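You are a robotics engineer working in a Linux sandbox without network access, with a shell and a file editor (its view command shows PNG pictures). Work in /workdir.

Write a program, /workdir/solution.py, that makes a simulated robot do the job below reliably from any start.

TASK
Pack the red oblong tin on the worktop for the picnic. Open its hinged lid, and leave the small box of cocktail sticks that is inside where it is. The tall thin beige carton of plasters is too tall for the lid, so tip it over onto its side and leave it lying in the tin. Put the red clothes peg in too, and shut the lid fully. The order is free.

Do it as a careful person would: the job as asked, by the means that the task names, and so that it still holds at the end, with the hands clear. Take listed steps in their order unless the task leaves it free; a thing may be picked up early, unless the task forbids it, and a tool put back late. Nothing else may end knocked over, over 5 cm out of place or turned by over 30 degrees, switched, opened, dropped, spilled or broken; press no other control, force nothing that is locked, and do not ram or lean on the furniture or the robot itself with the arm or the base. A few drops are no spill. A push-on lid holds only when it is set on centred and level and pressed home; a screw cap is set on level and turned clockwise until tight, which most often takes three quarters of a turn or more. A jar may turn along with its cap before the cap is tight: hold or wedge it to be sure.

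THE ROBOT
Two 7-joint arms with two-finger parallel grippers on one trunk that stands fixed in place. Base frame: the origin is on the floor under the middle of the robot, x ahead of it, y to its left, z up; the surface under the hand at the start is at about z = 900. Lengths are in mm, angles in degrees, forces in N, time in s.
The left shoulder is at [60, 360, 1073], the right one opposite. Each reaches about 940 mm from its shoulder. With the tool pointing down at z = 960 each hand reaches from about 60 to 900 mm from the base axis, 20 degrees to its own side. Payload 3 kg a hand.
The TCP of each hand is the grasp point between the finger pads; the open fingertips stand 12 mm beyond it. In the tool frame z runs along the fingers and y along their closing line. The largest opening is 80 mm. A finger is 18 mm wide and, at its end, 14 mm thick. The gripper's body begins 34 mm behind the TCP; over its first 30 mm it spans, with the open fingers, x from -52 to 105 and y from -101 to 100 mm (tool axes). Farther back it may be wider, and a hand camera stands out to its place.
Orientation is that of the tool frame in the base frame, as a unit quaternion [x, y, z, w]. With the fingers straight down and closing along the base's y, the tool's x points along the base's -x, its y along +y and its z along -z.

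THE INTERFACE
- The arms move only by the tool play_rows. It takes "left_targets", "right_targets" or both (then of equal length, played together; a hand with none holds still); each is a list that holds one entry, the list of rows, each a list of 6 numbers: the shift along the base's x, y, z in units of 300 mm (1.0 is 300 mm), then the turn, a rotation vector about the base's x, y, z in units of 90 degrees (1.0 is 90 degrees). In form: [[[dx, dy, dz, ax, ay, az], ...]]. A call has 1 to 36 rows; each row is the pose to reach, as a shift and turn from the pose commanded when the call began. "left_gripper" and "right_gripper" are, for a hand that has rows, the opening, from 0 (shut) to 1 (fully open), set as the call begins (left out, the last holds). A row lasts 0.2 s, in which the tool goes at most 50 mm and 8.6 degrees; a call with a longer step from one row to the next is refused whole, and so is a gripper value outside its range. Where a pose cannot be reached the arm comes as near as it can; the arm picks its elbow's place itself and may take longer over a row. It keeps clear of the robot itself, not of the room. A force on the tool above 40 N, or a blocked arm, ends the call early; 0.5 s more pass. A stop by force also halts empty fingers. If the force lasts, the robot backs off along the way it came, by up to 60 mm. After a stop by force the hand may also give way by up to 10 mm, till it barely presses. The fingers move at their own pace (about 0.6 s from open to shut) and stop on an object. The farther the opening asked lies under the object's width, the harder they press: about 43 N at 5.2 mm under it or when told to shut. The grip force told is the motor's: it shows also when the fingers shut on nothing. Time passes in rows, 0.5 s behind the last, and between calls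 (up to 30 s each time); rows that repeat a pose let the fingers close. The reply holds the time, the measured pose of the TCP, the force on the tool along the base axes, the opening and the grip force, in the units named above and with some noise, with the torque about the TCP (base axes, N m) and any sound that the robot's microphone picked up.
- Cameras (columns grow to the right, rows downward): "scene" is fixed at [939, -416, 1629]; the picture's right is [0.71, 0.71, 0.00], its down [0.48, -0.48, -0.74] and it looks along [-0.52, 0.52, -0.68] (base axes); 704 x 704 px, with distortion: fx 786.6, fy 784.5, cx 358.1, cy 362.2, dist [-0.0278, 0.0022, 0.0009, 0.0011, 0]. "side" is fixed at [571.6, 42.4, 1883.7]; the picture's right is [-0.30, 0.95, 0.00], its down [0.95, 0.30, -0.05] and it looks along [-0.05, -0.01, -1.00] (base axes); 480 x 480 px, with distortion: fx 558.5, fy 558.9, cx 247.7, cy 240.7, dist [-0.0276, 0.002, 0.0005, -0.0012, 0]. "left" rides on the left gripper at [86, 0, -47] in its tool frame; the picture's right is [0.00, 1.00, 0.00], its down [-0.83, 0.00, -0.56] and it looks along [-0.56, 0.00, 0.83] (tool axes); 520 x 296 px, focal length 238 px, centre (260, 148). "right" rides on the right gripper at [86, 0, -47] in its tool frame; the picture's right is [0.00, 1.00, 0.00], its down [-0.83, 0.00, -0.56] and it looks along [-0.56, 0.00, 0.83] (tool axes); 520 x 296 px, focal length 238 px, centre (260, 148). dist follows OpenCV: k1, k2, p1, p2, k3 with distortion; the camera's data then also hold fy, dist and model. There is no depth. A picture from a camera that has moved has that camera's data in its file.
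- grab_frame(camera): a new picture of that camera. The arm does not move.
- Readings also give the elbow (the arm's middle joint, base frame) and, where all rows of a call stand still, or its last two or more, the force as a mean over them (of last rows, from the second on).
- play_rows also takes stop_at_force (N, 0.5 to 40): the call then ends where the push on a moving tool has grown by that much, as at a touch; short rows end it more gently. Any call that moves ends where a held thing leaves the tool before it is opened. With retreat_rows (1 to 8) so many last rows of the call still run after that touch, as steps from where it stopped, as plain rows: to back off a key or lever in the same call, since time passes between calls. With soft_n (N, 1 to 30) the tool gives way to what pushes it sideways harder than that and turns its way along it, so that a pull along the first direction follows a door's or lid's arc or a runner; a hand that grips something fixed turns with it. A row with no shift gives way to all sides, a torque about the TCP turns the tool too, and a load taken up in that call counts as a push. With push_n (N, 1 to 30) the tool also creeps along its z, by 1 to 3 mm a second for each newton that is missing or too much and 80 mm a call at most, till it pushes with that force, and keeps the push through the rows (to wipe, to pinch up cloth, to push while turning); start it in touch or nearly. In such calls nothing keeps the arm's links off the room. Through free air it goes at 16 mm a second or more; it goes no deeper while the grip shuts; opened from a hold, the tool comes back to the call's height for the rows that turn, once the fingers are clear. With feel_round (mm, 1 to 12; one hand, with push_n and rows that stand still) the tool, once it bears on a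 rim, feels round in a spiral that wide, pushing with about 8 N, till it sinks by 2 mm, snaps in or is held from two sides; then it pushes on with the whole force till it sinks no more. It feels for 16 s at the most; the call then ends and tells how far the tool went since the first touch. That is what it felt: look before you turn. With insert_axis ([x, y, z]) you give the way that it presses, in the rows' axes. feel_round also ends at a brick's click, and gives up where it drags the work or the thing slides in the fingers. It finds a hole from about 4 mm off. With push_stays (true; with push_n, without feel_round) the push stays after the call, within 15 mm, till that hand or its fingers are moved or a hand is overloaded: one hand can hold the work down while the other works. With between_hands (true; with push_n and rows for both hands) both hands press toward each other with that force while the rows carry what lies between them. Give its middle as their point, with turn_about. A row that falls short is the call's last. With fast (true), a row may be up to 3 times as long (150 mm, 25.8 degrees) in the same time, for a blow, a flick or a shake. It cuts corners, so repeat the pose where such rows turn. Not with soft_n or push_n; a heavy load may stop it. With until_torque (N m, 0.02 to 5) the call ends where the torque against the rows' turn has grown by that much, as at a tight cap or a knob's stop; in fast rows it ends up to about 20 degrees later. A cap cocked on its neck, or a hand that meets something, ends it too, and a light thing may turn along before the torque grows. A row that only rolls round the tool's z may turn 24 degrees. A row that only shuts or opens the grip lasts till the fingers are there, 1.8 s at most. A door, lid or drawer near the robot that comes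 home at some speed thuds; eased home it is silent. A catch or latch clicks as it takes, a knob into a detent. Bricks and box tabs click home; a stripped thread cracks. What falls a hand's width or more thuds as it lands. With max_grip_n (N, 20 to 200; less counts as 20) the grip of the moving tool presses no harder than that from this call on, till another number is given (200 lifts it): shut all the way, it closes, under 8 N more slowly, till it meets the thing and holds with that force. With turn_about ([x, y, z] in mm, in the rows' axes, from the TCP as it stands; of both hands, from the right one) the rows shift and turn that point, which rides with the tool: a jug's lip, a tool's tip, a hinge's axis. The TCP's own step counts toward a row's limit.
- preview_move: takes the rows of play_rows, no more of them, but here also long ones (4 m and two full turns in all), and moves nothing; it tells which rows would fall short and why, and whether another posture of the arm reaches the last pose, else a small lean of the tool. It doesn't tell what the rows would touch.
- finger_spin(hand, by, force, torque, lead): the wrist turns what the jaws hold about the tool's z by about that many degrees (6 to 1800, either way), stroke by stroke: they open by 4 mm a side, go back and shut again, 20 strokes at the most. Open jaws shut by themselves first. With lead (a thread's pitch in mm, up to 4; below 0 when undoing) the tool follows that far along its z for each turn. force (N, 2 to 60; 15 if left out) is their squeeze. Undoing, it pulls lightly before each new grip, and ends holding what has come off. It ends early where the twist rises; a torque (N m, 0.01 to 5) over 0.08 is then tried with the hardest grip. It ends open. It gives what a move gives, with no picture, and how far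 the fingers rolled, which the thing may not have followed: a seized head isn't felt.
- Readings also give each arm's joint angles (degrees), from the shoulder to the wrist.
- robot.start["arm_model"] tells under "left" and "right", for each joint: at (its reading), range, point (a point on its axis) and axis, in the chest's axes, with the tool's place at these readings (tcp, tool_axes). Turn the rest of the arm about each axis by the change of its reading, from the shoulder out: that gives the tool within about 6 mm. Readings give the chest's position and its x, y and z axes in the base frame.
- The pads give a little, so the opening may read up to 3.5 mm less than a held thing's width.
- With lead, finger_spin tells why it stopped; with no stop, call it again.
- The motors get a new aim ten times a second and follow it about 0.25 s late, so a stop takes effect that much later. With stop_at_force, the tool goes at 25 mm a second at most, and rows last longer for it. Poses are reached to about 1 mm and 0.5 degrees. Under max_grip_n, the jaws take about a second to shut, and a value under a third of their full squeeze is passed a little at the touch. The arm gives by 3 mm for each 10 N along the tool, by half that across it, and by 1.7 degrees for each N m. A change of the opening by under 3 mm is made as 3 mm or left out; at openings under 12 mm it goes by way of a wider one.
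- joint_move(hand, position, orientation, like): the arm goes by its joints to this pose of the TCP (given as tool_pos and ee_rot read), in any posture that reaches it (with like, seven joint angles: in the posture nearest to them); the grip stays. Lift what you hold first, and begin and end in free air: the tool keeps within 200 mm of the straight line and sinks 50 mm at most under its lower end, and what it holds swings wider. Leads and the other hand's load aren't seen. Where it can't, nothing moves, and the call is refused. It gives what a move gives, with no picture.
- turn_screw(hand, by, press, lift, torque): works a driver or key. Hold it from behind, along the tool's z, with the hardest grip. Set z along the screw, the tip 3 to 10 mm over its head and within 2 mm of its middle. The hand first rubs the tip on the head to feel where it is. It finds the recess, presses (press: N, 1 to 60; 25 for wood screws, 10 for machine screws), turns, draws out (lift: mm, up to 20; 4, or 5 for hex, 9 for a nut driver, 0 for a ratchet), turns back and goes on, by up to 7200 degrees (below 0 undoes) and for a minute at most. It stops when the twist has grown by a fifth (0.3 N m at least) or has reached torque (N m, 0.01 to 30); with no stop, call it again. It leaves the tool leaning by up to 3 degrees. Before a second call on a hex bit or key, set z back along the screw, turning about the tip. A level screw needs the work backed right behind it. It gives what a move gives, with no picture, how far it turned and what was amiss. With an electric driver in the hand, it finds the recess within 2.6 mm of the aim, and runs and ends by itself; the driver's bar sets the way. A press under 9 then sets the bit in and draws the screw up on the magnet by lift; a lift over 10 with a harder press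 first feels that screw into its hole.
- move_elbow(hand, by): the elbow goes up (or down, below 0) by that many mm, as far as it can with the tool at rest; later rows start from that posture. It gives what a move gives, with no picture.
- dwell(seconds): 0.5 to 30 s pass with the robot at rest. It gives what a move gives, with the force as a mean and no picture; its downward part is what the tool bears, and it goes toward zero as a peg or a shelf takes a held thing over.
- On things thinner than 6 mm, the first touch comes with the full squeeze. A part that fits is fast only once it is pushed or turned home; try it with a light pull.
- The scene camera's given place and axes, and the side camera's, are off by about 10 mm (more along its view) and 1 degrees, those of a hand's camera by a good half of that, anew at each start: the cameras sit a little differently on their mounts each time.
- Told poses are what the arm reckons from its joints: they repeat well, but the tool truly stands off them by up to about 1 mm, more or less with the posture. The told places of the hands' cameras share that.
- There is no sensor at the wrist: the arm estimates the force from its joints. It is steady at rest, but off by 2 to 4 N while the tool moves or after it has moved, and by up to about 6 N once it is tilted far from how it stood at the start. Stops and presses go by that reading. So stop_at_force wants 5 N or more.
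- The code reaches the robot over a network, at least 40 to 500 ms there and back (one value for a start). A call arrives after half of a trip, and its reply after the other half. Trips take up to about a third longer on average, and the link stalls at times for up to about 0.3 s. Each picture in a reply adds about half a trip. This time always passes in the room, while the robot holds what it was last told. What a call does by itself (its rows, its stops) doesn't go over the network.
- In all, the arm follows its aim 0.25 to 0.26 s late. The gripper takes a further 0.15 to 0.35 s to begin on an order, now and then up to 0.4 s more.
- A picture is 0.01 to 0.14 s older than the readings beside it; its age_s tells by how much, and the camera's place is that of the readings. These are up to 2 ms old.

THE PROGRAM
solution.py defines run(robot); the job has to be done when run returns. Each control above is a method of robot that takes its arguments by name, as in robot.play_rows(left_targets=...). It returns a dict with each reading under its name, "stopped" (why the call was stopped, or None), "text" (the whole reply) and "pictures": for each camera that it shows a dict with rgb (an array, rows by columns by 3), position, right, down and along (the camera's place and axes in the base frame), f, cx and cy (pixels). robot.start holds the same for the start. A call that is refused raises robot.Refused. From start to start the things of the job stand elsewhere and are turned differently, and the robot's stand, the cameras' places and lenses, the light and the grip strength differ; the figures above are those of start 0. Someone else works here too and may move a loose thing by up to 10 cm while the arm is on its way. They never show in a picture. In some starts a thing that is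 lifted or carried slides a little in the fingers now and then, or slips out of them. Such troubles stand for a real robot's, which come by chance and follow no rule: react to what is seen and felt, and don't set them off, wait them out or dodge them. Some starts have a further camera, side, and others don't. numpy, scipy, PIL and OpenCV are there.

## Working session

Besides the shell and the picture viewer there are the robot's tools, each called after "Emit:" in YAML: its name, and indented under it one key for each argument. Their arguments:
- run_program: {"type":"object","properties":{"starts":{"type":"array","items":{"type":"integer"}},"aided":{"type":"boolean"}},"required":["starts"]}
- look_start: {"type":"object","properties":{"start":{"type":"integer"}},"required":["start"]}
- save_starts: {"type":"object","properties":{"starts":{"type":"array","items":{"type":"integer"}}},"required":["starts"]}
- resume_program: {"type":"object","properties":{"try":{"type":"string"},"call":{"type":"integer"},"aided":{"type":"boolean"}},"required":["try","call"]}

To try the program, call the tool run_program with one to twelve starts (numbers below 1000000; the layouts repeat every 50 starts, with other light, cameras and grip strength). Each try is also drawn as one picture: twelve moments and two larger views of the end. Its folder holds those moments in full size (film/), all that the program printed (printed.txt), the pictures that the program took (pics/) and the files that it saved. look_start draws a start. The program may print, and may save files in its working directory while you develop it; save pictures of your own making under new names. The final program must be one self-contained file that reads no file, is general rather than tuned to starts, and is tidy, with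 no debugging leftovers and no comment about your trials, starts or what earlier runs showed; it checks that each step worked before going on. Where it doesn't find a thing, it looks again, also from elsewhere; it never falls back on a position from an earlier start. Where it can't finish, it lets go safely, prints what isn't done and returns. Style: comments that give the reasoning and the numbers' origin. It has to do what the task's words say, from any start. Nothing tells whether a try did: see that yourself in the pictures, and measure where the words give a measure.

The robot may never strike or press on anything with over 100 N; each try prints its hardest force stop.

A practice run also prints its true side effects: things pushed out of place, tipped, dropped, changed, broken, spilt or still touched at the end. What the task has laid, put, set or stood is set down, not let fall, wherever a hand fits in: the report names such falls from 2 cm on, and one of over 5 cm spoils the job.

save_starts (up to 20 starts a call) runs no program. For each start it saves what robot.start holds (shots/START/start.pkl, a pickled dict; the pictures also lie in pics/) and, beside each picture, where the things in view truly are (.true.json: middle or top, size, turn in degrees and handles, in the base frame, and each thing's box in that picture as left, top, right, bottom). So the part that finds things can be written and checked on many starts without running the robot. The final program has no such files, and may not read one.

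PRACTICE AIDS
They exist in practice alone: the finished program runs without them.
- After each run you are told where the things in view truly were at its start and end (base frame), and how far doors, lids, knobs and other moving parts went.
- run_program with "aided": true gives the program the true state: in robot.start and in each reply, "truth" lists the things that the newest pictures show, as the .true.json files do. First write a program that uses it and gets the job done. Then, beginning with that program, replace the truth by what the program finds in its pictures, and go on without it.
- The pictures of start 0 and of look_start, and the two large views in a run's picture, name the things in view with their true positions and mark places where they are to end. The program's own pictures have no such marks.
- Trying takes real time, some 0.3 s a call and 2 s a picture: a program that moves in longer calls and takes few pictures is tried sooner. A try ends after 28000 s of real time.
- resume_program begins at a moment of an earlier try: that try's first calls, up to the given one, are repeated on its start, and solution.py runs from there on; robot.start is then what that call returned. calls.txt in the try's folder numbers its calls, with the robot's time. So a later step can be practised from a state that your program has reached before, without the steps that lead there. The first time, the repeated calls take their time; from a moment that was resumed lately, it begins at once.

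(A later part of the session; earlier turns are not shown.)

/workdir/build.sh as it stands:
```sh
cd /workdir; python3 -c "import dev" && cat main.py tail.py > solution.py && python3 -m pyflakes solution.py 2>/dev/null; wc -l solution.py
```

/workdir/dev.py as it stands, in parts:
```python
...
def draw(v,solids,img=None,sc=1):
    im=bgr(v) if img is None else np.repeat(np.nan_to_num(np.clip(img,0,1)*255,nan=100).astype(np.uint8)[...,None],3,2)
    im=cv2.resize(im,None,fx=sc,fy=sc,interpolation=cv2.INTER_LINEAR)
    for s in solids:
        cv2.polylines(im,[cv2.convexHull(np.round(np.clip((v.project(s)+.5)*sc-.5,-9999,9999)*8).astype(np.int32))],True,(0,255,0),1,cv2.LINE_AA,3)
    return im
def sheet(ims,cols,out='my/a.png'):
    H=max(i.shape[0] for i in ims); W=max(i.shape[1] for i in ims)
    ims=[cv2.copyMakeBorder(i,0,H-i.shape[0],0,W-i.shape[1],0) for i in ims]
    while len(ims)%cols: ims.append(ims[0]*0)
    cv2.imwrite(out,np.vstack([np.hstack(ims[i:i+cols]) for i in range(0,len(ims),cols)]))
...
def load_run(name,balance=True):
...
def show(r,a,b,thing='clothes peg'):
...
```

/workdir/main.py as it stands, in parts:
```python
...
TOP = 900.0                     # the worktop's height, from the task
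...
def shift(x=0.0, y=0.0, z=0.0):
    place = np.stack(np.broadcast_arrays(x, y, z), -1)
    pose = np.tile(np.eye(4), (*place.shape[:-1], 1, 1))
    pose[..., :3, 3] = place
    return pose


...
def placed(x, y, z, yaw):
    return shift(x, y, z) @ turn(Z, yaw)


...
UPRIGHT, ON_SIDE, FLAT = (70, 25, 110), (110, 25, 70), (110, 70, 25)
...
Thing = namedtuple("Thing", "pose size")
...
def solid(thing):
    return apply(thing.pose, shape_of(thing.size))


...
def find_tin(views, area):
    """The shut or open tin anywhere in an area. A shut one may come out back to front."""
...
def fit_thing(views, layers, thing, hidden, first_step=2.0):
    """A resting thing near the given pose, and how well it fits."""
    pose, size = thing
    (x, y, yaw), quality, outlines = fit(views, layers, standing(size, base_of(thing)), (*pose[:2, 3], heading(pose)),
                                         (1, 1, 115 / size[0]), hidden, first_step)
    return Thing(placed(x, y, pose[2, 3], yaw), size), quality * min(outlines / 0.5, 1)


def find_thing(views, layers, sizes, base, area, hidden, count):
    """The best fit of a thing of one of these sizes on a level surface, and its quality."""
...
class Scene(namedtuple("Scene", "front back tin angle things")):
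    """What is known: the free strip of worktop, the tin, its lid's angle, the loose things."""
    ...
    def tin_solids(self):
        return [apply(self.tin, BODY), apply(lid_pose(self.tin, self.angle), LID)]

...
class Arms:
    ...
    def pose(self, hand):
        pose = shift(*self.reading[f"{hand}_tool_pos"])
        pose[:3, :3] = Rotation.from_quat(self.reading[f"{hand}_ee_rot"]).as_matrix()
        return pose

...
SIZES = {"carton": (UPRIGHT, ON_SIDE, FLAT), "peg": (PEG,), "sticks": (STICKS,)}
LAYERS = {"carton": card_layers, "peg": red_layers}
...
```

```bash
cd /workdir && sh build.sh && cat > t44.py <<'EOF'
from dev import *
runs=sorted(glob.glob('runs/02[1-46-9]_start*'))
for r in runs[::-1]:
    name=r[5:]; out=name
    for bal in (False,True):
        V,C=load_run(name,bal); views=V[:8]
        sc=next((v.scene for v in V if v.scene is not None),None)
        T={}
        for v in views[::-1]: T.update(v.truth)
        front,back=sc[:2]; area=shift((front+back)/2+5),(back-front+30,1200)
        t0=time.time()
        tin,ang,q=find_tin(views,area); s=Scene(front,back,tin,ang,{})
        out+=' | tin %.2f e%.1f'%(q,np.hypot(*(tin[:2,3]-T['crackers tin']['centre'][:2])))
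        for n,tn in (('carton','fabric plasters box'),('peg','clothes peg')):
            th,q=find_thing(views,LAYERS[n],SIZES[n],TOP,area,s.tin_solids(),10)
            out+=' %s h%d %.2f e%.1f'%(n,th.size[2],q,np.hypot(*(th.pose[:2,3]-T[tn]['centre'][:2])) if tn in T else -1)
        out+=' %.0fs'%(time.time()-t0)
    sh=[]
    for v in V:
        if v.where[-2] in('take','transfer') or v.where[-1] in ('take','transfer'):
            pass
    print(out,flush=True)
EOF
OMP_NUM_THREADS=1 nohup python3 t44.py > my/t44.txt 2>&1 &
sleep 45; cat /workdir/my/t44.txt
```

```text
1561 solution.py
```

Emit:
run_program:
  starts: [223,225,226,230,231,232,233,234,235,236,237,238]
  aided: true

```text
start 223: the program ran to its end; ended at 518 s after 201 calls; force stops 0; side effects: none; picture: runs/028_start223/film.png
truly, at the start (base frame, mm): crackers tin lid middle [673.0, 103.0, 985.0], turned to -0.0 degrees (shut 0.0, open 105.0); fabric plasters box middle [529.0, 367.0, 955.0], turned 76.0 degrees; clothes peg middle [717.0, -250.0, 905.0], turned 42.0 degrees; crackers tin middle [673.0, 104.0, 940.0], turned 35.0 degrees
truly, at the end (base frame, mm): crackers tin lid middle [677.0, 100.0, 985.0], turned to -0.0 degrees (shut 0.0, open 105.0); fabric plasters box middle [648.0, 79.0, 939.0], turned 173.0 degrees; clothes peg middle [675.0, 92.0, 909.0], turned -52.0 degrees; crackers tin middle [676.0, 100.0, 940.0], turned 35.0 degrees
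truly, parts that move: crackers tin lid turns from 0 (shut) to 105 (open) degrees: -0 at the start, -0 to 104.3 on the way, -0 at the end; coffee mill crank turns from 0 (shut) to 360 (open) degrees: 0 at the start, 0 to 0 on the way, 0 at the end; linen top drawer slides from 0 (shut) to 380 (open) mm: 0 at the start, 0 to 0 on the way, 0 at the end; coffee mill drawer slides from 0 (shut) to 75 (open) mm: -0 at the start, -0 to -0 on the way, -0 at the end; clothes peg jaw turns from 0 (shut) to 17 (open) degrees: -0 at the start, -0 to -0 on the way, -0 at the end; egg boiler switch turns from 0 (shut) to 30 (open) degrees: -0 at the start, -0 to -0 on the way, -0 at the end; baking drawer slides from 0 (shut) to 380 (open) mm: 0 at the start, 0 to 0 on the way, 0 at the end; tub drawer slides from 0 (shut) to 380 (open) mm: 0 at the start, 0 to 0 on the way, 0 at the end
Looking again: the left hand met something or lost what it held.
Looking again: the peg isn't where it was.

start 225: the program ran to its end; ended at 397 s after 146 calls; force stops 0; side effects: none; picture: runs/028_start225/film.png
truly, at the start (base frame, mm): crackers tin lid middle [651.0, 38.0, 985.0], turned to -0.0 degrees (shut 0.0, open 105.0); fabric plasters box middle [720.0, 216.0, 955.0], turned 69.0 degrees; clothes peg middle [577.0, -263.0, 905.0], turned 167.0 degrees; crackers tin middle [651.0, 38.0, 940.0], turned -143.0 degrees; clothes peg jaw middle [580.0, -255.0, 905.0], turned to -0.0 degrees (shut 0.0, open 17.0); juice glass middle [840.0, -170.0, 945.0], turned 0.0 degrees; egg middle [824.0, -298.0, 931.0], turned 0.0 degrees
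truly, at the end (base frame, mm): crackers tin lid middle [650.0, 39.0, 985.0], turned to -0.0 degrees (shut 0.0, open 105.0); fabric plasters box middle [679.0, 62.0, 939.0], turned -28.0 degrees; crackers tin top [650.0, 39.0, 904.0], turned -142.0 degrees; clothes peg middle [633.0, 37.0, 909.0], turned 131.0 degrees; crackers tin middle [650.0, 39.0, 940.0], turned -142.0 degrees
truly, parts that move: crackers tin lid turns from 0 (shut) to 105 (open) degrees: -0 at the start, -0 to 104.7 on the way, -0 at the end; clothes peg jaw turns from 0 (shut) to 17 (open) degrees: -0 at the start, -0 to -0 on the way, -0 at the end; coffee mill drawer slides from 0 (shut) to 75 (open) mm: -0 at the start, -0 to -0 on the way, -0 at the end; egg boiler switch turns from 0 (shut) to 30 (open) degrees: -0 at the start, -0 to -0 on the way, -0 at the end; linen top drawer slides from 0 (shut) to 380 (open) mm: 0 at the start, 0 to 0 on the way, 0 at the end; milk frother button slides from 0 (shut) to 3 (open) mm: -0 at the start, -0 to -0 on the way, -0 at the end; baking drawer slides from 0 (shut) to 380 (open) mm: 0 at the start, 0 to 0 on the way, 0 at the end; tub drawer slides from 0 (shut) to 380 (open) mm: 0 at the start, 0 to 0 on the way, 0 at the end
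Looking again: the peg isn't where it was.

start 226: the program ran to its end; ended at 359 s after 164 calls; force stops 0; side effects: none; picture: runs/028_start226/film.png
truly, at the start (base frame, mm): crackers tin lid middle [565.0, 9.0, 985.0], turned to -0.0 degrees (shut 0.0, open 105.0); fabric plasters box middle [734.0, 234.0, 955.0], turned 81.0 degrees; clothes peg middle [663.0, -365.0, 905.0], turned -138.0 degrees; crackers tin middle [566.0, 9.0, 940.0], turned -90.0 degrees; milk jug middle [840.0, 302.0, 955.0], turned 130.0 degrees
truly, at the end (base frame, mm): crackers tin lid middle [562.0, 9.0, 985.0], turned to -0.0 degrees (shut 0.0, open 105.0); fabric plasters box middle [563.0, 43.0, 939.0], turned -113.0 degrees; clothes peg middle [550.0, -7.0, 909.0], turned 3.0 degrees; crackers tin middle [563.0, 9.0, 940.0], turned -91.0 degrees
truly, parts that move: crackers tin lid turns from 0 (shut) to 105 (open) degrees: -0 at the start, -0 to 105 on the way, -0 at the end; clothes peg jaw turns from 0 (shut) to 17 (open) degrees: -0 at the start, -0 to -0 on the way, -0 at the end; coffee mill crank turns from 0 (shut) to 360 (open) degrees: 0 at the start, 0 to 0 on the way, 0 at the end; linen top drawer slides from 0 (shut) to 380 (open) mm: 0 at the start, 0 to 0 on the way, 0 at the end; coffee mill drawer slides from 0 (shut) to 75 (open) mm: -0 at the start, -0 to -0 on the way, -0 at the end; egg boiler switch turns from 0 (shut) to 30 (open) degrees: -0 at the start, -0 to -0 on the way, -0 at the end; milk frother button slides from 0 (shut) to 3 (open) mm: -0 at the start, -0 to -0 on the way, -0 at the end; baking drawer slides from 0 (shut) to 380 (open) mm: 0 at the start, 0 to 0 on the way, 0 at the end

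start 230: the program ran to its end; ended at 1440 s after 477 calls; force stops 0; side effects: clothes peg on the floor; picture: runs/028_start230/film.png
truly, at the start (base frame, mm): crackers tin lid middle [669.0, -67.0, 985.0], turned to -0.0 degrees (shut 0.0, open 105.0); fabric plasters box middle [636.0, 353.0, 955.0], turned -100.0 degrees; clothes peg middle [559.0, -74.0, 905.0], turned -94.0 degrees; crackers tin middle [668.0, -67.0, 940.0], turned 79.0 degrees; clothes peg jaw middle [551.0, -73.0, 905.0], turned to -0.0 degrees (shut 0.0, open 17.0)
truly, at the end (base frame, mm): crackers tin lid middle [586.0, -52.0, 1045.0], turned to 104.0 degrees (shut 0.0, open 105.0); fabric plasters box middle [658.0, 106.0, 935.0], turned 179.0 degrees; clothes peg middle [389.0, 172.0, 11.0], turned -65.0 degrees; crackers tin middle [668.0, -67.0, 940.0], turned 79.0 degrees
truly, parts that move: crackers tin lid turns from 0 (shut) to 105 (open) degrees: -0 at the start, -0 to 104 on the way, 104 at the end; clothes peg jaw turns from 0 (shut) to 17 (open) degrees: -0 at the start, -0 to -0 on the way, -0 at the end; coffee mill drawer slides from 0 (shut) to 75 (open) mm: -0 at the start, -0 to -0 on the way, -0 at the end; egg boiler switch turns from 0 (shut) to 30 (open) degrees: -0 at the start, -0 to -0 on the way, -0 at the end; linen top drawer slides from 0 (shut) to 380 (open) mm: 0 at the start, 0 to 0 on the way, 0 at the end; baking drawer slides from 0 (shut) to 380 (open) mm: 0 at the start, 0 to 0 on the way, 0 at the end; milk frother button slides from 0 (shut) to 3 (open) mm: -0 at the start, -0 to -0 on the way, -0 at the end; linen second drawer slides from 0 (shut) to 380 (open) mm: 0 at the start, 0 to 0 on the way,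 0 at the end
Looking again: the right hand met something or lost what it held.
Looking again: the peg isn't to be seen.
Looking again: the peg isn't to be seen.
Looking again: the peg isn't to be seen.
Looking again: the peg isn't to be seen.
Looking again: the peg isn't to be seen.
Looking again: the peg isn't to be seen.
Looking again: the peg isn't to be seen.
Looking again: the peg isn't to be seen.
Looking again: the peg isn't to be seen.
Looking again: the peg isn't to be seen.
Looking again: the peg isn't to be seen.
Not done: packing the carton, packing the peg, shutting the lid on them; too much went wrong.

start 231: the program ran to its end; ended at 328 s after 143 calls; force stops 0; side effects: none; picture: runs/028_start231/film.png
truly, at the start (base frame, mm): crackers tin lid middle [565.0, -142.0, 985.0], turned to -0.0 degrees (shut 0.0, open 105.0); fabric plasters box middle [649.0, 349.0, 955.0], turned -27.0 degrees; clothes peg middle [603.0, -441.0, 905.0], turned -17.0 degrees; crackers tin middle [565.0, -141.0, 940.0], turned -1.0 degrees; clothes peg jaw middle [600.0, -449.0, 905.0], turned to -0.0 degrees (shut 0.0, open 17.0)
truly, at the end (base frame, mm): crackers tin lid middle [564.0, -145.0, 985.0], turned to -0.0 degrees (shut 0.0, open 105.0); fabric plasters box middle [528.0, -144.0, 939.0], turned 96.0 degrees; clothes peg middle [584.0, -157.0, 909.0], turned 94.0 degrees; crackers tin middle [564.0, -145.0, 940.0], turned -2.0 degrees
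truly, parts that move: crackers tin lid turns from 0 (shut) to 105 (open) degrees: -0 at the start, -0 to 105 on the way, -0 at the end; clothes peg jaw turns from 0 (shut) to 17 (open) degrees: -0 at the start, -0 to -0 on the way, -0 at the end; coffee mill crank turns from 0 (shut) to 360 (open) degrees: 0 at the start, 0 to 0 on the way, 0 at the end; egg boiler switch turns from 0 (shut) to 30 (open) degrees: -0 at the start, -0 to -0 on the way, -0 at the end; baking drawer slides from 0 (shut) to 380 (open) mm: 0 at the start, 0 to 0 on the way, 0 at the end; milk frother button slides from 0 (shut) to 3 (open) mm: -0 at the start, -0 to -0 on the way, -0 at the end; linen top drawer slides from 0 (shut) to 380 (open) mm: 0 at the start, 0 to 0 on the way, 0 at the end; coffee mill drawer slides from 0 (shut) to 75 (open) mm: -0 at the start, -0 to -0 on the way, -0 at the end

start 232: the program ran to its end; ended at 321 s after 142 calls; force stops 0; side effects: none; picture: runs/028_start232/film.png
truly, at the start (base frame, mm): crackers tin lid middle [628.0, -94.0, 985.0], turned to -0.0 degrees (shut 0.0, open 105.0); fabric plasters box middle [695.0, 168.0, 955.0], turned 87.0 degrees; clothes peg middle [736.0, -298.0, 905.0], turned -17.0 degrees; crackers tin middle [629.0, -94.0, 940.0], turned -71.0 degrees; clothes peg jaw middle [733.0, -306.0, 905.0], turned to -0.0 degrees (shut 0.0, open 17.0); egg middle [824.0, -350.0, 931.0], turned 0.0 degrees; egg middle [824.0, -298.0, 931.0], turned 0.0 degrees
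truly, at the end (base frame, mm): crackers tin lid middle [626.0, -95.0, 985.0], turned to -0.0 degrees (shut 0.0, open 105.0); fabric plasters box middle [615.0, -61.0, 939.0], turned 31.0 degrees; crackers tin top [627.0, -95.0, 904.0], turned -71.0 degrees; clothes peg middle [626.0, -129.0, 915.0], turned 15.0 degrees; crackers tin middle [627.0, -95.0, 940.0], turned -71.0 degrees
truly, parts that move: crackers tin lid turns from 0 (shut) to 105 (open) degrees: -0 at the start, -0 to 105 on the way, -0 at the end; clothes peg jaw turns from 0 (shut) to 17 (open) degrees: -0 at the start, -0 to -0 on the way, -0 at the end; coffee mill drawer slides from 0 (shut) to 75 (open) mm: -0 at the start, -0 to -0 on the way, -0 at the end; egg boiler switch turns from 0 (shut) to 30 (open) degrees: -0 at the start, -0 to -0 on the way, -0 at the end; linen top drawer slides from 0 (shut) to 380 (open) mm: 0 at the start, 0 to 0 on the way, 0 at the end

start 233: the program ran to its end; ended at 305 s after 125 calls; force stops 0; side effects: none; picture: runs/028_start233/film.png
truly, at the start (base frame, mm): crackers tin lid middle [603.0, -65.0, 985.0], turned to -0.0 degrees (shut 0.0, open 105.0); fabric plasters box middle [719.0, 383.0, 955.0], turned -100.0 degrees; clothes peg middle [601.0, -264.0, 905.0], turned 113.0 degrees; crackers tin middle [603.0, -65.0, 940.0], turned 137.0 degrees; clothes peg jaw middle [609.0, -261.0, 905.0], turned to -0.0 degrees (shut 0.0, open 17.0)
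truly, at the end (base frame, mm): crackers tin lid middle [605.0, -63.0, 985.0], turned to -0.0 degrees (shut 0.0, open 105.0); fabric plasters box middle [630.0, -87.0, 939.0], turned 95.0 degrees; clothes peg middle [600.0, -35.0, 909.0], turned 46.0 degrees; crackers tin middle [605.0, -63.0, 940.0], turned 136.0 degrees
truly, parts that move: crackers tin lid turns from 0 (shut) to 105 (open) degrees: -0 at the start, -0 to 105 on the way, -0 at the end; clothes peg jaw turns from 0 (shut) to 17 (open) degrees: -0 at the start, -0 to -0 on the way, -0 at the end; coffee mill crank turns from 0 (shut) to 360 (open) degrees: 0 at the start, 0 to 0 on the way, 0 at the end; milk frother button slides from 0 (shut) to 3 (open) mm: -0 at the start, -0 to -0 on the way, -0 at the end; coffee mill drawer slides from 0 (shut) to 75 (open) mm: -0 at the start, -0 to -0 on the way, -0 at the end

start 234: the program ran to its end; ended at 302 s after 119 calls; force stops 0; side effects: none; picture: runs/028_start234/film.png
truly, at the start (base frame, mm): crackers tin lid middle [676.0, -97.0, 985.0], turned to -0.0 degrees (shut 0.0, open 105.0); fabric plasters box middle [545.0, 326.0, 955.0], turned 44.0 degrees; clothes peg middle [635.0, -472.0, 905.0], turned 99.0 degrees; crackers tin middle [676.0, -96.0, 940.0], turned -35.0 degrees
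truly, at the end (base frame, mm): crackers tin lid middle [674.0, -99.0, 985.0], turned to -0.0 degrees (shut 0.0, open 105.0); fabric plasters box middle [645.0, -79.0, 939.0], turned 68.0 degrees; clothes peg middle [693.0, -129.0, 915.0], turned 49.0 degrees; crackers tin middle [674.0, -99.0, 940.0], turned -35.0 degrees
truly, parts that move: crackers tin lid turns from 0 (shut) to 105 (open) degrees: -0 at the start, -0 to 105 on the way, -0 at the end; clothes peg jaw turns from 0 (shut) to 17 (open) degrees: -0 at the start, -0 to -0 on the way, -0 at the end; coffee mill crank turns from 0 (shut) to 360 (open) degrees: 0 at the start, 0 to 0 on the way, 0 at the end; citrus press lever turns from -75 (shut) to 0 (open) degrees: -75 at the start, -75 to -75 on the way, -75 at the end; egg boiler switch turns from 0 (shut) to 30 (open) degrees: -0 at the start, -0 to -0 on the way, -0 at the end; baking drawer slides from 0 (shut) to 380 (open) mm: 0 at the start, 0 to 0 on the way, 0 at the end; coffee mill drawer slides from 0 (shut) to 75 (open) mm: -0 at the start, -0 to -0 on the way, -0 at the end; milk frother button slides from 0 (shut) to 3 (open) mm: -0 at the start, -0 to -0 on the way, -0 at the end

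start 235: the program ran to its end; ended at 313 s after 129 calls; force stops 0; side effects: none; picture: runs/028_start235/film.png
truly, at the start (base frame, mm): crackers tin lid middle [620.0, -90.0, 985.0], turned to -0.0 degrees (shut 0.0, open 105.0); fabric plasters box middle [526.0, 268.0, 955.0], turned -171.0 degrees; clothes peg middle [658.0, -248.0, 905.0], turned 97.0 degrees; crackers tin middle [620.0, -89.0, 940.0], turned -32.0 degrees; milk jug middle [840.0, 202.0, 955.0], turned 130.0 degrees
truly, at the end (base frame, mm): crackers tin lid middle [619.0, -89.0, 985.0], turned to -0.0 degrees (shut 0.0, open 105.0); fabric plasters box middle [589.0, -70.0, 939.0], turned -92.0 degrees; clothes peg middle [632.0, -107.0, 909.0], turned -118.0 degrees; crackers tin middle [619.0, -88.0, 940.0], turned -33.0 degrees
truly, parts that move: crackers tin lid turns from 0 (shut) to 105 (open) degrees: -0 at the start, -0 to 103.9 on the way, -0 at the end; coffee mill crank turns from 0 (shut) to 360 (open) degrees: 0 at the start, 0 to 0 on the way, 0 at the end; clothes peg jaw turns from 0 (shut) to 17 (open) degrees: -0 at the start, -0 to -0 on the way, -0 at the end; egg boiler switch turns from 0 (shut) to 30 (open) degrees: -0 at the start, -0 to -0 on the way, -0 at the end; tub drawer slides from 0 (shut) to 380 (open) mm: 0 at the start, 0 to 0 on the way, 0 at the end; linen top drawer slides from 0 (shut) to 380 (open) mm: 0 at the start, 0 to 0 on the way, 0 at the end; coffee mill drawer slides from 0 (shut) to 75 (open) mm: -0 at the start, -0 to -0 on the way, -0 at the end; baking drawer slides from 0 (shut) to 380 (open) mm: 0 at the start, 0 to 0 on the way, 0 at the end

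start 236: the program ran to its end; ended at 344 s after 139 calls; force stops 0; side effects: none; picture: runs/028_start236/film.png
truly, at the start (base frame, mm): crackers tin lid middle [662.0, 74.0, 985.0], turned to -0.0 degrees (shut 0.0, open 105.0); fabric plasters box middle [566.0, 222.0, 955.0], turned 62.0 degrees; clothes peg middle [688.0, -457.0, 905.0], turned -4.0 degrees; crackers tin middle [661.0, 74.0, 940.0], turned 88.0 degrees; clothes peg jaw middle [687.0, -465.0, 905.0], turned to -0.0 degrees (shut 0.0, open 17.0)
truly, at the end (base frame, mm): crackers tin lid middle [663.0, 74.0, 985.0], turned to -0.0 degrees (shut 0.0, open 105.0); fabric plasters box middle [660.0, 39.0, 939.0], turned 32.0 degrees; clothes peg middle [671.0, 91.0, 909.0], turned 5.0 degrees; crackers tin middle [662.0, 74.0, 940.0], turned 88.0 degrees
truly, parts that move: crackers tin lid turns from 0 (shut) to 105 (open) degrees: -0 at the start, -0 to 104.6 on the way, -0 at the end; clothes peg jaw turns from 0 (shut) to 17 (open) degrees: -0 at the start, -0 to -0 on the way, -0 at the end; coffee mill crank turns from 0 (shut) to 360 (open) degrees: 0 at the start, 0 to 0 on the way, 0 at the end; citrus press lever turns from -75 (shut) to 0 (open) degrees: -75 at the start, -75 to -75 on the way, -75 at the end; egg boiler switch turns from 0 (shut) to 30 (open) degrees: -0 at the start, -0 to -0 on the way, -0 at the end; baking drawer slides from 0 (shut) to 380 (open) mm: 0 at the start, 0 to 0 on the way, 0 at the end; milk frother button slides from 0 (shut) to 3 (open) mm: -0 at the start, -0 to -0 on the way, -0 at the end; linen top drawer slides from 0 (shut) to 380 (open) mm: 0 at the start, 0 to 0 on the way, 0 at the end

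start 237: the program ran to its end; ended at 626 s after 267 calls; force stops 0; side effects: none; picture: runs/028_start237/film.png
truly, at the start (base frame, mm): crackers tin lid middle [594.0, -114.0, 985.0], turned to -0.0 degrees (shut 0.0, open 105.0); fabric plasters box middle [695.0, 148.0, 955.0], turned -108.0 degrees; clothes peg middle [719.0, -309.0, 905.0], turned 109.0 degrees; crackers tin middle [594.0, -114.0, 940.0], turned -138.0 degrees
truly, at the end (base frame, mm): crackers tin lid middle [593.0, -113.0, 985.0], turned to -0.0 degrees (shut 0.0, open 105.0); fabric plasters box middle [621.0, -88.0, 939.0], turned 166.0 degrees; crackers tin top [594.0, -113.0, 904.0], turned -137.0 degrees; clothes peg middle [578.0, -123.0, 909.0], turned 132.0 degrees; crackers tin middle [594.0, -113.0, 940.0], turned -137.0 degrees
truly, parts that move: crackers tin lid turns from 0 (shut) to 105 (open) degrees: -0 at the start, -0 to 104.7 on the way, -0 at the end; coffee mill drawer slides from 0 (shut) to 75 (open) mm: -0 at the start, -0 to -0 on the way, -0 at the end; clothes peg jaw turns from 0 (shut) to 17 (open) degrees: -0 at the start, -0 to -0 on the way, -0 at the end; egg boiler switch turns from 0 (shut) to 30 (open) degrees: -0 at the start, -0 to -0 on the way, -0 at the end; egg boiler lid turns from 0 (shut) to 92 (open) degrees: -0 at the start, -0 to -0 on the way, -0 at the end
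Looking again: the carton isn't where it was.
Looking again: the peg isn't in the fingers as it should be.
Looking again: the left hand met something or lost what it held.

start 238: the program ran to its end; ended at 486 s after 194 calls; force stops 0; side effects: none; picture: runs/028_start238/film.png
truly, at the start (base frame, mm): crackers tin lid middle [690.0, 12.0, 985.0], turned to -0.0 degrees (shut 0.0, open 105.0); fabric plasters box middle [581.0, 183.0, 955.0], turned -52.0 degrees; clothes peg middle [774.0, -163.0, 905.0], turned 45.0 degrees; crackers tin middle [689.0, 12.0, 940.0], turned 109.0 degrees
truly, at the end (base frame, mm): crackers tin lid middle [693.0, 14.0, 985.0], turned to -0.0 degrees (shut 0.0, open 105.0); fabric plasters box middle [693.0, 1.0, 939.0], turned 67.0 degrees; clothes peg middle [689.0, 41.0, 909.0], turned 25.0 degrees; crackers tin middle [693.0, 14.0, 940.0], turned 109.0 degrees
truly, parts that move: crackers tin lid turns from 0 (shut) to 105 (open) degrees: -0 at the start, -0 to 104.5 on the way, -0 at the end; clothes peg jaw turns from 0 (shut) to 17 (open) degrees: -0 at the start, -0 to -0 on the way, -0 at the end; linen top drawer slides from 0 (shut) to 380 (open) mm: 0 at the start, 0 to 0 on the way, 0 at the end; baking drawer slides from 0 (shut) to 380 (open) mm: 0 at the start, 0 to 0 on the way, 0 at the end; egg boiler switch turns from 0 (shut) to 30 (open) degrees: -0 at the start, -0 to -0 on the way, -0 at the end; coffee mill drawer slides from 0 (shut) to 75 (open) mm: -0 at the start, -0 to -0 on the way, -0 at the end
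Looking again: the peg isn't in the fingers as it should be.
```

```bash
cd /workdir; cut -c1-200 runs/028_start230/log.txt | sed -n 1,52p; for r in 223 237 238; do echo == $r; grep -B7 MISHAP runs/028_start$r/log.txt | cut -c1-200; done
```

```text
   39 v7 tin (668.1 -67.0 900.0|169.2 p-0.0) 0.00 0.59
   39 v7 carton (635.3 353.8 955.0|79.6 p-0.0)h110 0.58
   39 v7 peg (556.0 -72.2 905.5|-93.5 p-0.0)h11 0.59
   76 v8 lettering [0.01 None]
   81 v8 move carton left (658.0 120.0 935.0|61.1 p90.0) 0.00 (658.0 160.0 955.0|90.0 p45.0)
   85 v9 shows 1.00
   85 v9 carton (636.0 353.1 955.0|79.6 p-0.0)h110 0.58 (636.0 353.1 955.0|79.6 p-0.0)h110 0.58
   94 v10 width 24.50 25
   97 v11 width 24.50 25
  108 v12 width 24.50 25
  110 v12 put short 0.81 None
  117 v13 shows 0.32
  117 v13 carton (659.8 105.5 935.0|90.8 p-0.0)h70 0.80 (708.5 181.5 935.0|121.8 p-0.0)h70 0.28
  117 v13 move peg left (613.0 280.0 905.5|0.0 p-0.0) 68.75 (613.0 280.0 916.2|90.0 p-35.0)
  126 v14 shows 1.00
  126 v14 peg (555.0 -73.5 905.5|-93.5 p-0.0)h11 0.71 (555.0 -73.5 905.5|-93.5 p-0.0)h11 0.71
  135 v15 width 71.30 72
  137 v16 width 71.30 72
  148 v17 width 71.30 72
  150 v17 put short 1.01 None
  156 v18 shows 1.00
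  156 v18 peg (614.0 280.8 905.5|-0.0 p-0.0)h11 0.72 (614.0 280.8 905.5|0.0 p-0.0)h11 0.72
  163 v18 lid right -5.00 0.00
  168 v19 tin (666.1 -67.0 900.0|-11.7 p-0.0) 0.00 0.58
  185 v19 lid short 0.51 28.10 None
  190 v19 lid right -5.00 0.00
  194 v20 tin (666.6 -66.0 900.0|-10.8 p-0.0) 70.40 0.63
  204 v20 push None
  209 v21 tin (668.1 -65.5 900.0|-10.8 p-0.0) 102.20 0.60
  209 v21 inside sticks (680.6 -4.3 916.5|169.4 p-0.0)h25 0.87 (0.8 62.4 16.5|-179.8 p-0.0)
  209 v21 move peg right (679.4 -49.3 929.2|-10.8 p35.0) 0 (661.5 -45.9 953.7|-10.8 p9.0)
  223 v22 shows 1.00
  223 v22 peg (613.2 281.2 905.5|-0.0 p-0.0)h11 0.70 (613.2 281.2 905.5|0.0 p-0.0)h11 0.70
  233 v23 width 10.40 10
  235 v24 width 10.40 10
  235 v24 call 99 STOP {}
  237 v24 call 100  {'heard': 'thud, thud'}
  239 v24 MISHAP the right hand met something or lost what it held
  283 v32 tin (667.6 -66.3 900.0|-10.9 p-0.0) 102.35 0.48
  316 v33 tin (666.6 -66.3 900.0|-10.3 p-0.0) 101.75 0.59
  316 v33 inside carton (616.4 -103.0 959.0|78.9 p-0.0)h110 0.23 (-42.8 -45.2 59.0|89.3 p-0.0)
  316 v33 inside peg (711.2 -146.6 909.5|-142.8 p-0.0)h11 0.11 (58.2 -71.0 9.5|-132.5 p-0.0)
  316 v33 inside sticks (679.6 -4.5 916.5|169.0 p-0.0)h25 0.84 (1.6 63.1 16.5|179.4 p-0.0)
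  316 v33 carton (657.8 106.8 935.0|90.0 p-0.0)h70 0.78
  316 v33 peg (831.7 603.1 905.5|-122.9 p-0.0)h11 0.04
  359 v37 peg (831.7 603.1 905.5|-122.9 p-0.0)h11 0.04
  359 v37 MISHAP the peg isn't to be seen
  404 v45 tin (667.9 -66.8 900.0|-11.1 p-0.0) 102.65 0.46
  432 v46 tin (667.4 -65.8 900.0|-10.5 p-0.0) 102.95 0.57
  432 v46 inside carton (658.2 13.3 916.5|173.0 p-0.0)h25 0.26 (-23.5 76.1 16.5|-176.5 p-0.0)
  432 v46 inside peg (700.1 -153.5 909.5|8.8 p-0.0)h11 0.08 (48.2 -80.3 9.5|19.3 p-0.0)
  432 v46 inside sticks (680.3 -4.0 916.5|169.0 p-0.0)h25 0.86 (1.5 63.1 16.5|179.6 p-0.0)
== 223
   36 v7 lettering [0.03 0.29]
   72 v7 move carton left (666.0 -80.0 935.0|45.0 p-90.0) 0.00 (637.7 -108.3 955.0|45.0 p-45.0)
   76 v8 shows 1.00
   76 v8 carton (526.1 365.1 955.0|70.9 p-0.0)h110 0.81 (493.1 422.1 955.0|139.6 p-0.0)h110 0.60
   86 v9 width 24.40 25
   89 v10 width 24.40 25
   89 v10 call 32 STOP {}
   94 v10 MISHAP the left hand met something or lost what it held
--
  288 v30 tin (677.1 100.9 900.0|-54.9 p-0.0) 73.10 0.59
  298 v30 push None
  303 v31 tin (676.6 100.9 900.0|-54.9 p-0.0) 102.50 0.67
  303 v31 inside sticks (728.8 137.0 916.5|125.2 p-0.0)h25 0.91 (0.5 63.4 16.5|-179.9 p-0.0)
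  312 v31 move peg right (673.9 89.2 928.2|-54.9 p33.0) 0 (662.9 104.8 952.1|-54.9 p7.0)
  317 v32 shows 1.00
  317 v32 peg (712.8 -274.0 905.5|-47.8 p-0.0)h11 0.00 (735.0 -229.7 905.5|-33.2 p-0.0)h11 0.75
  317 v32 MISHAP the peg isn't where it was
== 237
   68 v8 carton (694.6 147.9 955.0|71.7 p-0.0)h110 0.70 (694.6 147.9 955.0|71.7 p-0.0)h110 0.70
   76 v9 width 24.50 25
   78 v10 width 24.50 25
   89 v11 width 23.80 25
   90 v11 put short 1.66 None
   97 v12 shows 1.00
   97 v12 carton (690.5 18.8 935.0|137.1 p-0.0)h70 0.55 (710.3 -1.5 935.0|134.5 p-0.0)h70 0.81
   97 v12 MISHAP the carton isn't where it was
--
  194 v24 put short 0.82 None
  201 v25 shows 1.00
  201 v25 peg (640.0 -278.2 905.5|90.8 p-0.0)h11 0.71 (640.0 -278.2 905.5|90.8 p-0.0)h11 0.71
  201 v25 move peg right (670.0 160.0 905.5|0.0 p-0.0) 8.00 (664.0 160.0 915.6|180.0 p20.0)
  226 v26 shows 1.00
  226 v26 peg (640.5 -276.5 905.5|90.8 p-0.0)h11 0.69 (640.8 -280.8 905.5|90.8 p-0.0)h11 0.57
  234 v27 width 0.00 12
  240 v27 MISHAP the peg isn't in the fingers as it should be
--
  425 v48 inside sticks (544.7 -157.7 916.5|137.3 p-0.0)h25 0.63 (-0.4 65.4 16.5|4.6 p-0.0)
  431 v48 move carton left (618.9 -88.6 939.0|132.7 p-0.0) 18.00 (594.5 -62.2 955.0|132.8 p-0.0)
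  436 v49 shows 1.00
  436 v49 carton (708.8 -1.0 935.0|134.2 p-0.0)h70 0.72 (708.5 -7.2 935.0|129.1 p-0.0)h70 0.52
  444 v50 width 24.30 25
  446 v51 width 24.30 25
  446 v51 call 190 STOP {}
  450 v51 MISHAP the left hand met something or lost what it held
== 238
  192 v19 push None
  197 v20 tin (692.5 14.1 900.0|18.7 p-0.0) 102.80 0.67
  197 v20 inside sticks (672.1 77.0 916.5|15.0 p-0.0)h25 0.76 (0.9 66.0 16.5|-3.7 p-0.0)
  204 v20 move peg right (691.4 42.3 928.2|18.7 p33.0) 0 (673.4 36.1 952.1|18.7 p7.0)
  211 v21 shows 1.00
  211 v21 peg (712.0 -155.2 905.5|90.8 p-0.0)h11 0.74 (712.0 -155.2 905.5|90.8 p-0.0)h11 0.74
  220 v22 width 0.00 10
  227 v22 MISHAP the peg isn't in the fingers as it should be
```

```bash
cd /workdir && cat my/t44.txt | cut -c1-200 | awk 'NR<=6'; wc -l my/t44.txt; python3 - <<'EOF'
import re,numpy as np
A=[]
for l in open('/workdir/my/t44.txt'):
    m=re.findall(r'tin ([\d.]+) e([\d.]+) carton h(\d+) ([\d.]+) e([-\d.]+) peg h11 ([\d.]+) e([-\d.]+) (\d+)s',l)
    if len(m)==2: A.append((l.split()[0],np.array(m,float)))
B=np.array([a[1] for a in A]); np.set_printoptions(precision=2,suppress=True,linewidth=200)
for k in (0,1): print(np.percentile(B[:,k],[0,5,50,95,100],axis=0))
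for n,a in A:
    if a[:,4].max()>6 or a[:,6].max()>9 or a[:,2].min()<110 or a[:,1].max()>4: print(n,a.ravel())
EOF
grep -h shows runs/028_*/log.txt | awk '{print $4}' | sort -n | head -20 | tr '\n' ' '
```

```text
027_start229 | tin 0.59 e1.8 carton h110 0.69 e1.9 peg h11 0.66 e4.4 29s | tin 0.58 e1.8 carton h110 0.70 e1.9 peg h11 0.65 e4.4 28s
027_start228 | tin 0.63 e0.8 carton h110 0.67 e0.9 peg h11 0.73 e3.6 28s | tin 0.62 e0.8 carton h110 0.67 e0.9 peg h11 0.73 e3.6 28s
027_start227 | tin 0.58 e0.5 carton h25 0.52 e854.7 peg h11 0.74 e4.9 29s | tin 0.59 e0.5 carton h25 0.54 e854.5 peg h11 0.75 e4.9 29s
027_start225 | tin 0.46 e1.0 carton h110 0.72 e0.2 peg h11 0.59 e3.8 42s | tin 0.55 e0.9 carton h110 0.73 e0.2 peg h11 0.63 e3.8 117s
027_start224 | tin 0.59 e0.4 carton h110 0.54 e0.9 peg h11 0.63 e4.5 137s | tin 0.60 e0.4 carton h110 0.55 e0.9 peg h11 0.64 e4.5 117s
027_start223 | tin 0.68 e0.9 carton h110 0.61 e0.4 peg h11 0.77 e3.9 34s | tin 0.68 e0.6 carton h110 0.60 e0.4 peg h11 0.77 e3.9 39s
39 my/t44.txt
[[  0.46   0.    25.     0.44   0.1    0.59   1.6   23.  ]
 [  0.55   0.3   70.     0.52   0.2    0.64   3.46  25.9 ]
 [  0.61   0.8  110.     0.65   0.8    0.71   4.4   29.  ]
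 [  0.69   1.81 110.     0.72 742.49   0.76   5.52  60.7 ]
 [  0.7    2.1  110.     0.75 854.7    0.77   5.8  137.  ]]
[[  0.55   0.2   25.     0.44   0.1    0.63   1.6   24.  ]
 [  0.56   0.29 106.     0.54   0.2    0.65   3.46  27.9 ]
 [  0.61   0.8  110.     0.66   0.8    0.72   4.4   31.  ]
 [  0.69   1.8  110.     0.73  79.32   0.76   5.52 106.2 ]
 [  0.7    1.9  110.     0.75 854.5    0.78   5.8  117.  ]]
027_start227 [  0.58   0.5   25.     0.52 854.7    0.74   4.9   29.     0.59   0.5   25.     0.54 854.5    0.75   4.9   29.  ]
026_start215 [  0.5    1.1   70.     0.44 750.5    0.65   4.5   29.     0.56   0.9   70.     0.44 775.2    0.7    4.5   32.  ]
023_start184 [  0.69   1.    70.     0.49 741.6    0.7    4.6   42.     0.69   1.   110.     0.64   0.4    0.71   4.6   34.  ]
0.32 0.61 0.98 0.99 0.99 1.00 1.00 1.00 1.00 1.00 1.00 1.00 1.00 1.00 1.00 1.00 1.00 1.00 1.00 1.00 
```

```bash
cd /workdir && pkill -f t44.py; cat > x6.py <<'EOF'
from dev import *
show('028_start230',93,102)
V,C=load_run('028_start230')
print(V[24].scene.front,V[24].scene.back, C[98][2]['stopped'], np.array(C[98][1]['right_targets'][0])*[300,300,300,90,90,90])
ims=[draw(V[i],[]) for i in (23,24)]
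for name in ('027_start227','026_start215'):
    V,C=load_run(name); views=V[:8]
    sc=next((v.scene for v in V if v.scene is not None),None)
    front,back=sc[:2]; area=shift((front+back)/2+5),(back-front+30,1200)
    th,q=find_thing(views,card_layers,SIZES['carton'],TOP,area,sc.tin_solids(),10)
    T={}
    for v in views[::-1]: T.update(v.truth)
    c=T['fabric plasters box']; true=Thing(placed(*c['centre'],c['yaw']),UPRIGHT)
    print(name,front,back,th.pose[:3,3],q,c['centre'],fit_thing(views,card_layers,true,sc.tin_solids())[1],[round(fit_thing([v],card_layers,true,sc.tin_solids())[1],2) for v in views])
    ims+=[draw(views[i],[solid(th),solid(true)]) for i in (0,1,3,5)]
sheet(ims,2)
EOF
python3 x6.py
```

```text
028_start230
  93 r 14 stop t 227.4 [582.3, 281.5, 917.8] F [-2.4, -1.1, -1.1] w 34.9  
  94 r 4 stop t 229.0 [584.3, 281.1, 915.2] F [-3.1, -0.4, 0.2] w 34.9  
  95 r 8 max_ 0.0 t 232.6 [584.6, 281.0, 915.2] F [-2.4, 0.1, -1.8] w 10.4  
  96 look v23 [([614.0, 285.0, 906.0], 0.0, 0)]
  97 r 4 stop t 234.7 [584.1, 281.2, 935.0] F [-1.6, -0.1, -3.1] w 10.4  
  98 look v24 [([614.0, 285.0, 925.0], 0.0, 0)]
  99 r 5 t 236.9 [584.3, 281.5, 1035.6] F [-0.3, -0.7, -2.2] w 0.0 row 5 (right hand): the held thing left the tool; 
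  100 r 8 max_ 0.0 t 239.3 [584.3, 281.4, 1035.5] F [-0.3, -0.9, -2.4] w 0.0  thud, thud
  101 r 1 t 240.3 [583.9, 281.4, 1074.9] F [-1.4, 0.2, -1.9] w 0.0  
  102 r 20 1.0 t 245.1 [588.0, 16.8, 1149.9] F [-0.8, 1.7, -1.4] w 79.9  
508.0 808.0 stopped in row 5 (right hand): the held thing left the tool; the commanded pose is now the measured one [[  0.     0.    24.     0.53  -0.    -1.08]
 [  0.     0.    48.     1.08  -0.    -2.22]
 [  0.     0.    72.     1.69  -0.    -3.46]
 [  0.     0.    99.43   2.47  -0.01  -5.07]
 [  0.     0.   120.     3.2   -0.01  -6.56]]
027_start227 566.0 866.5 [ 879.25 -373.5   912.5 ] 0.5447223351049314 [575.0, 425.0, 955.0] 0.5684305921713813 [np.float64(0.5), np.float64(0.6), np.float64(0.0), np.float64(0.6), np.float64(0.0), np.float64(0.0), np.float64(0.59), np.float64(0.0)]
026_start215 518.0 808.0 [ 824.5  -344.41  935.  ] 0.4404336234812186 [546.0, 379.0, 955.0] 0.6271518168129769 [np.float64(0.6), np.float64(0.65), np.float64(0.0), np.float64(0.65), np.float64(0.0), np.float64(0.0), np.float64(0.55), np.float64(0.0)]
```

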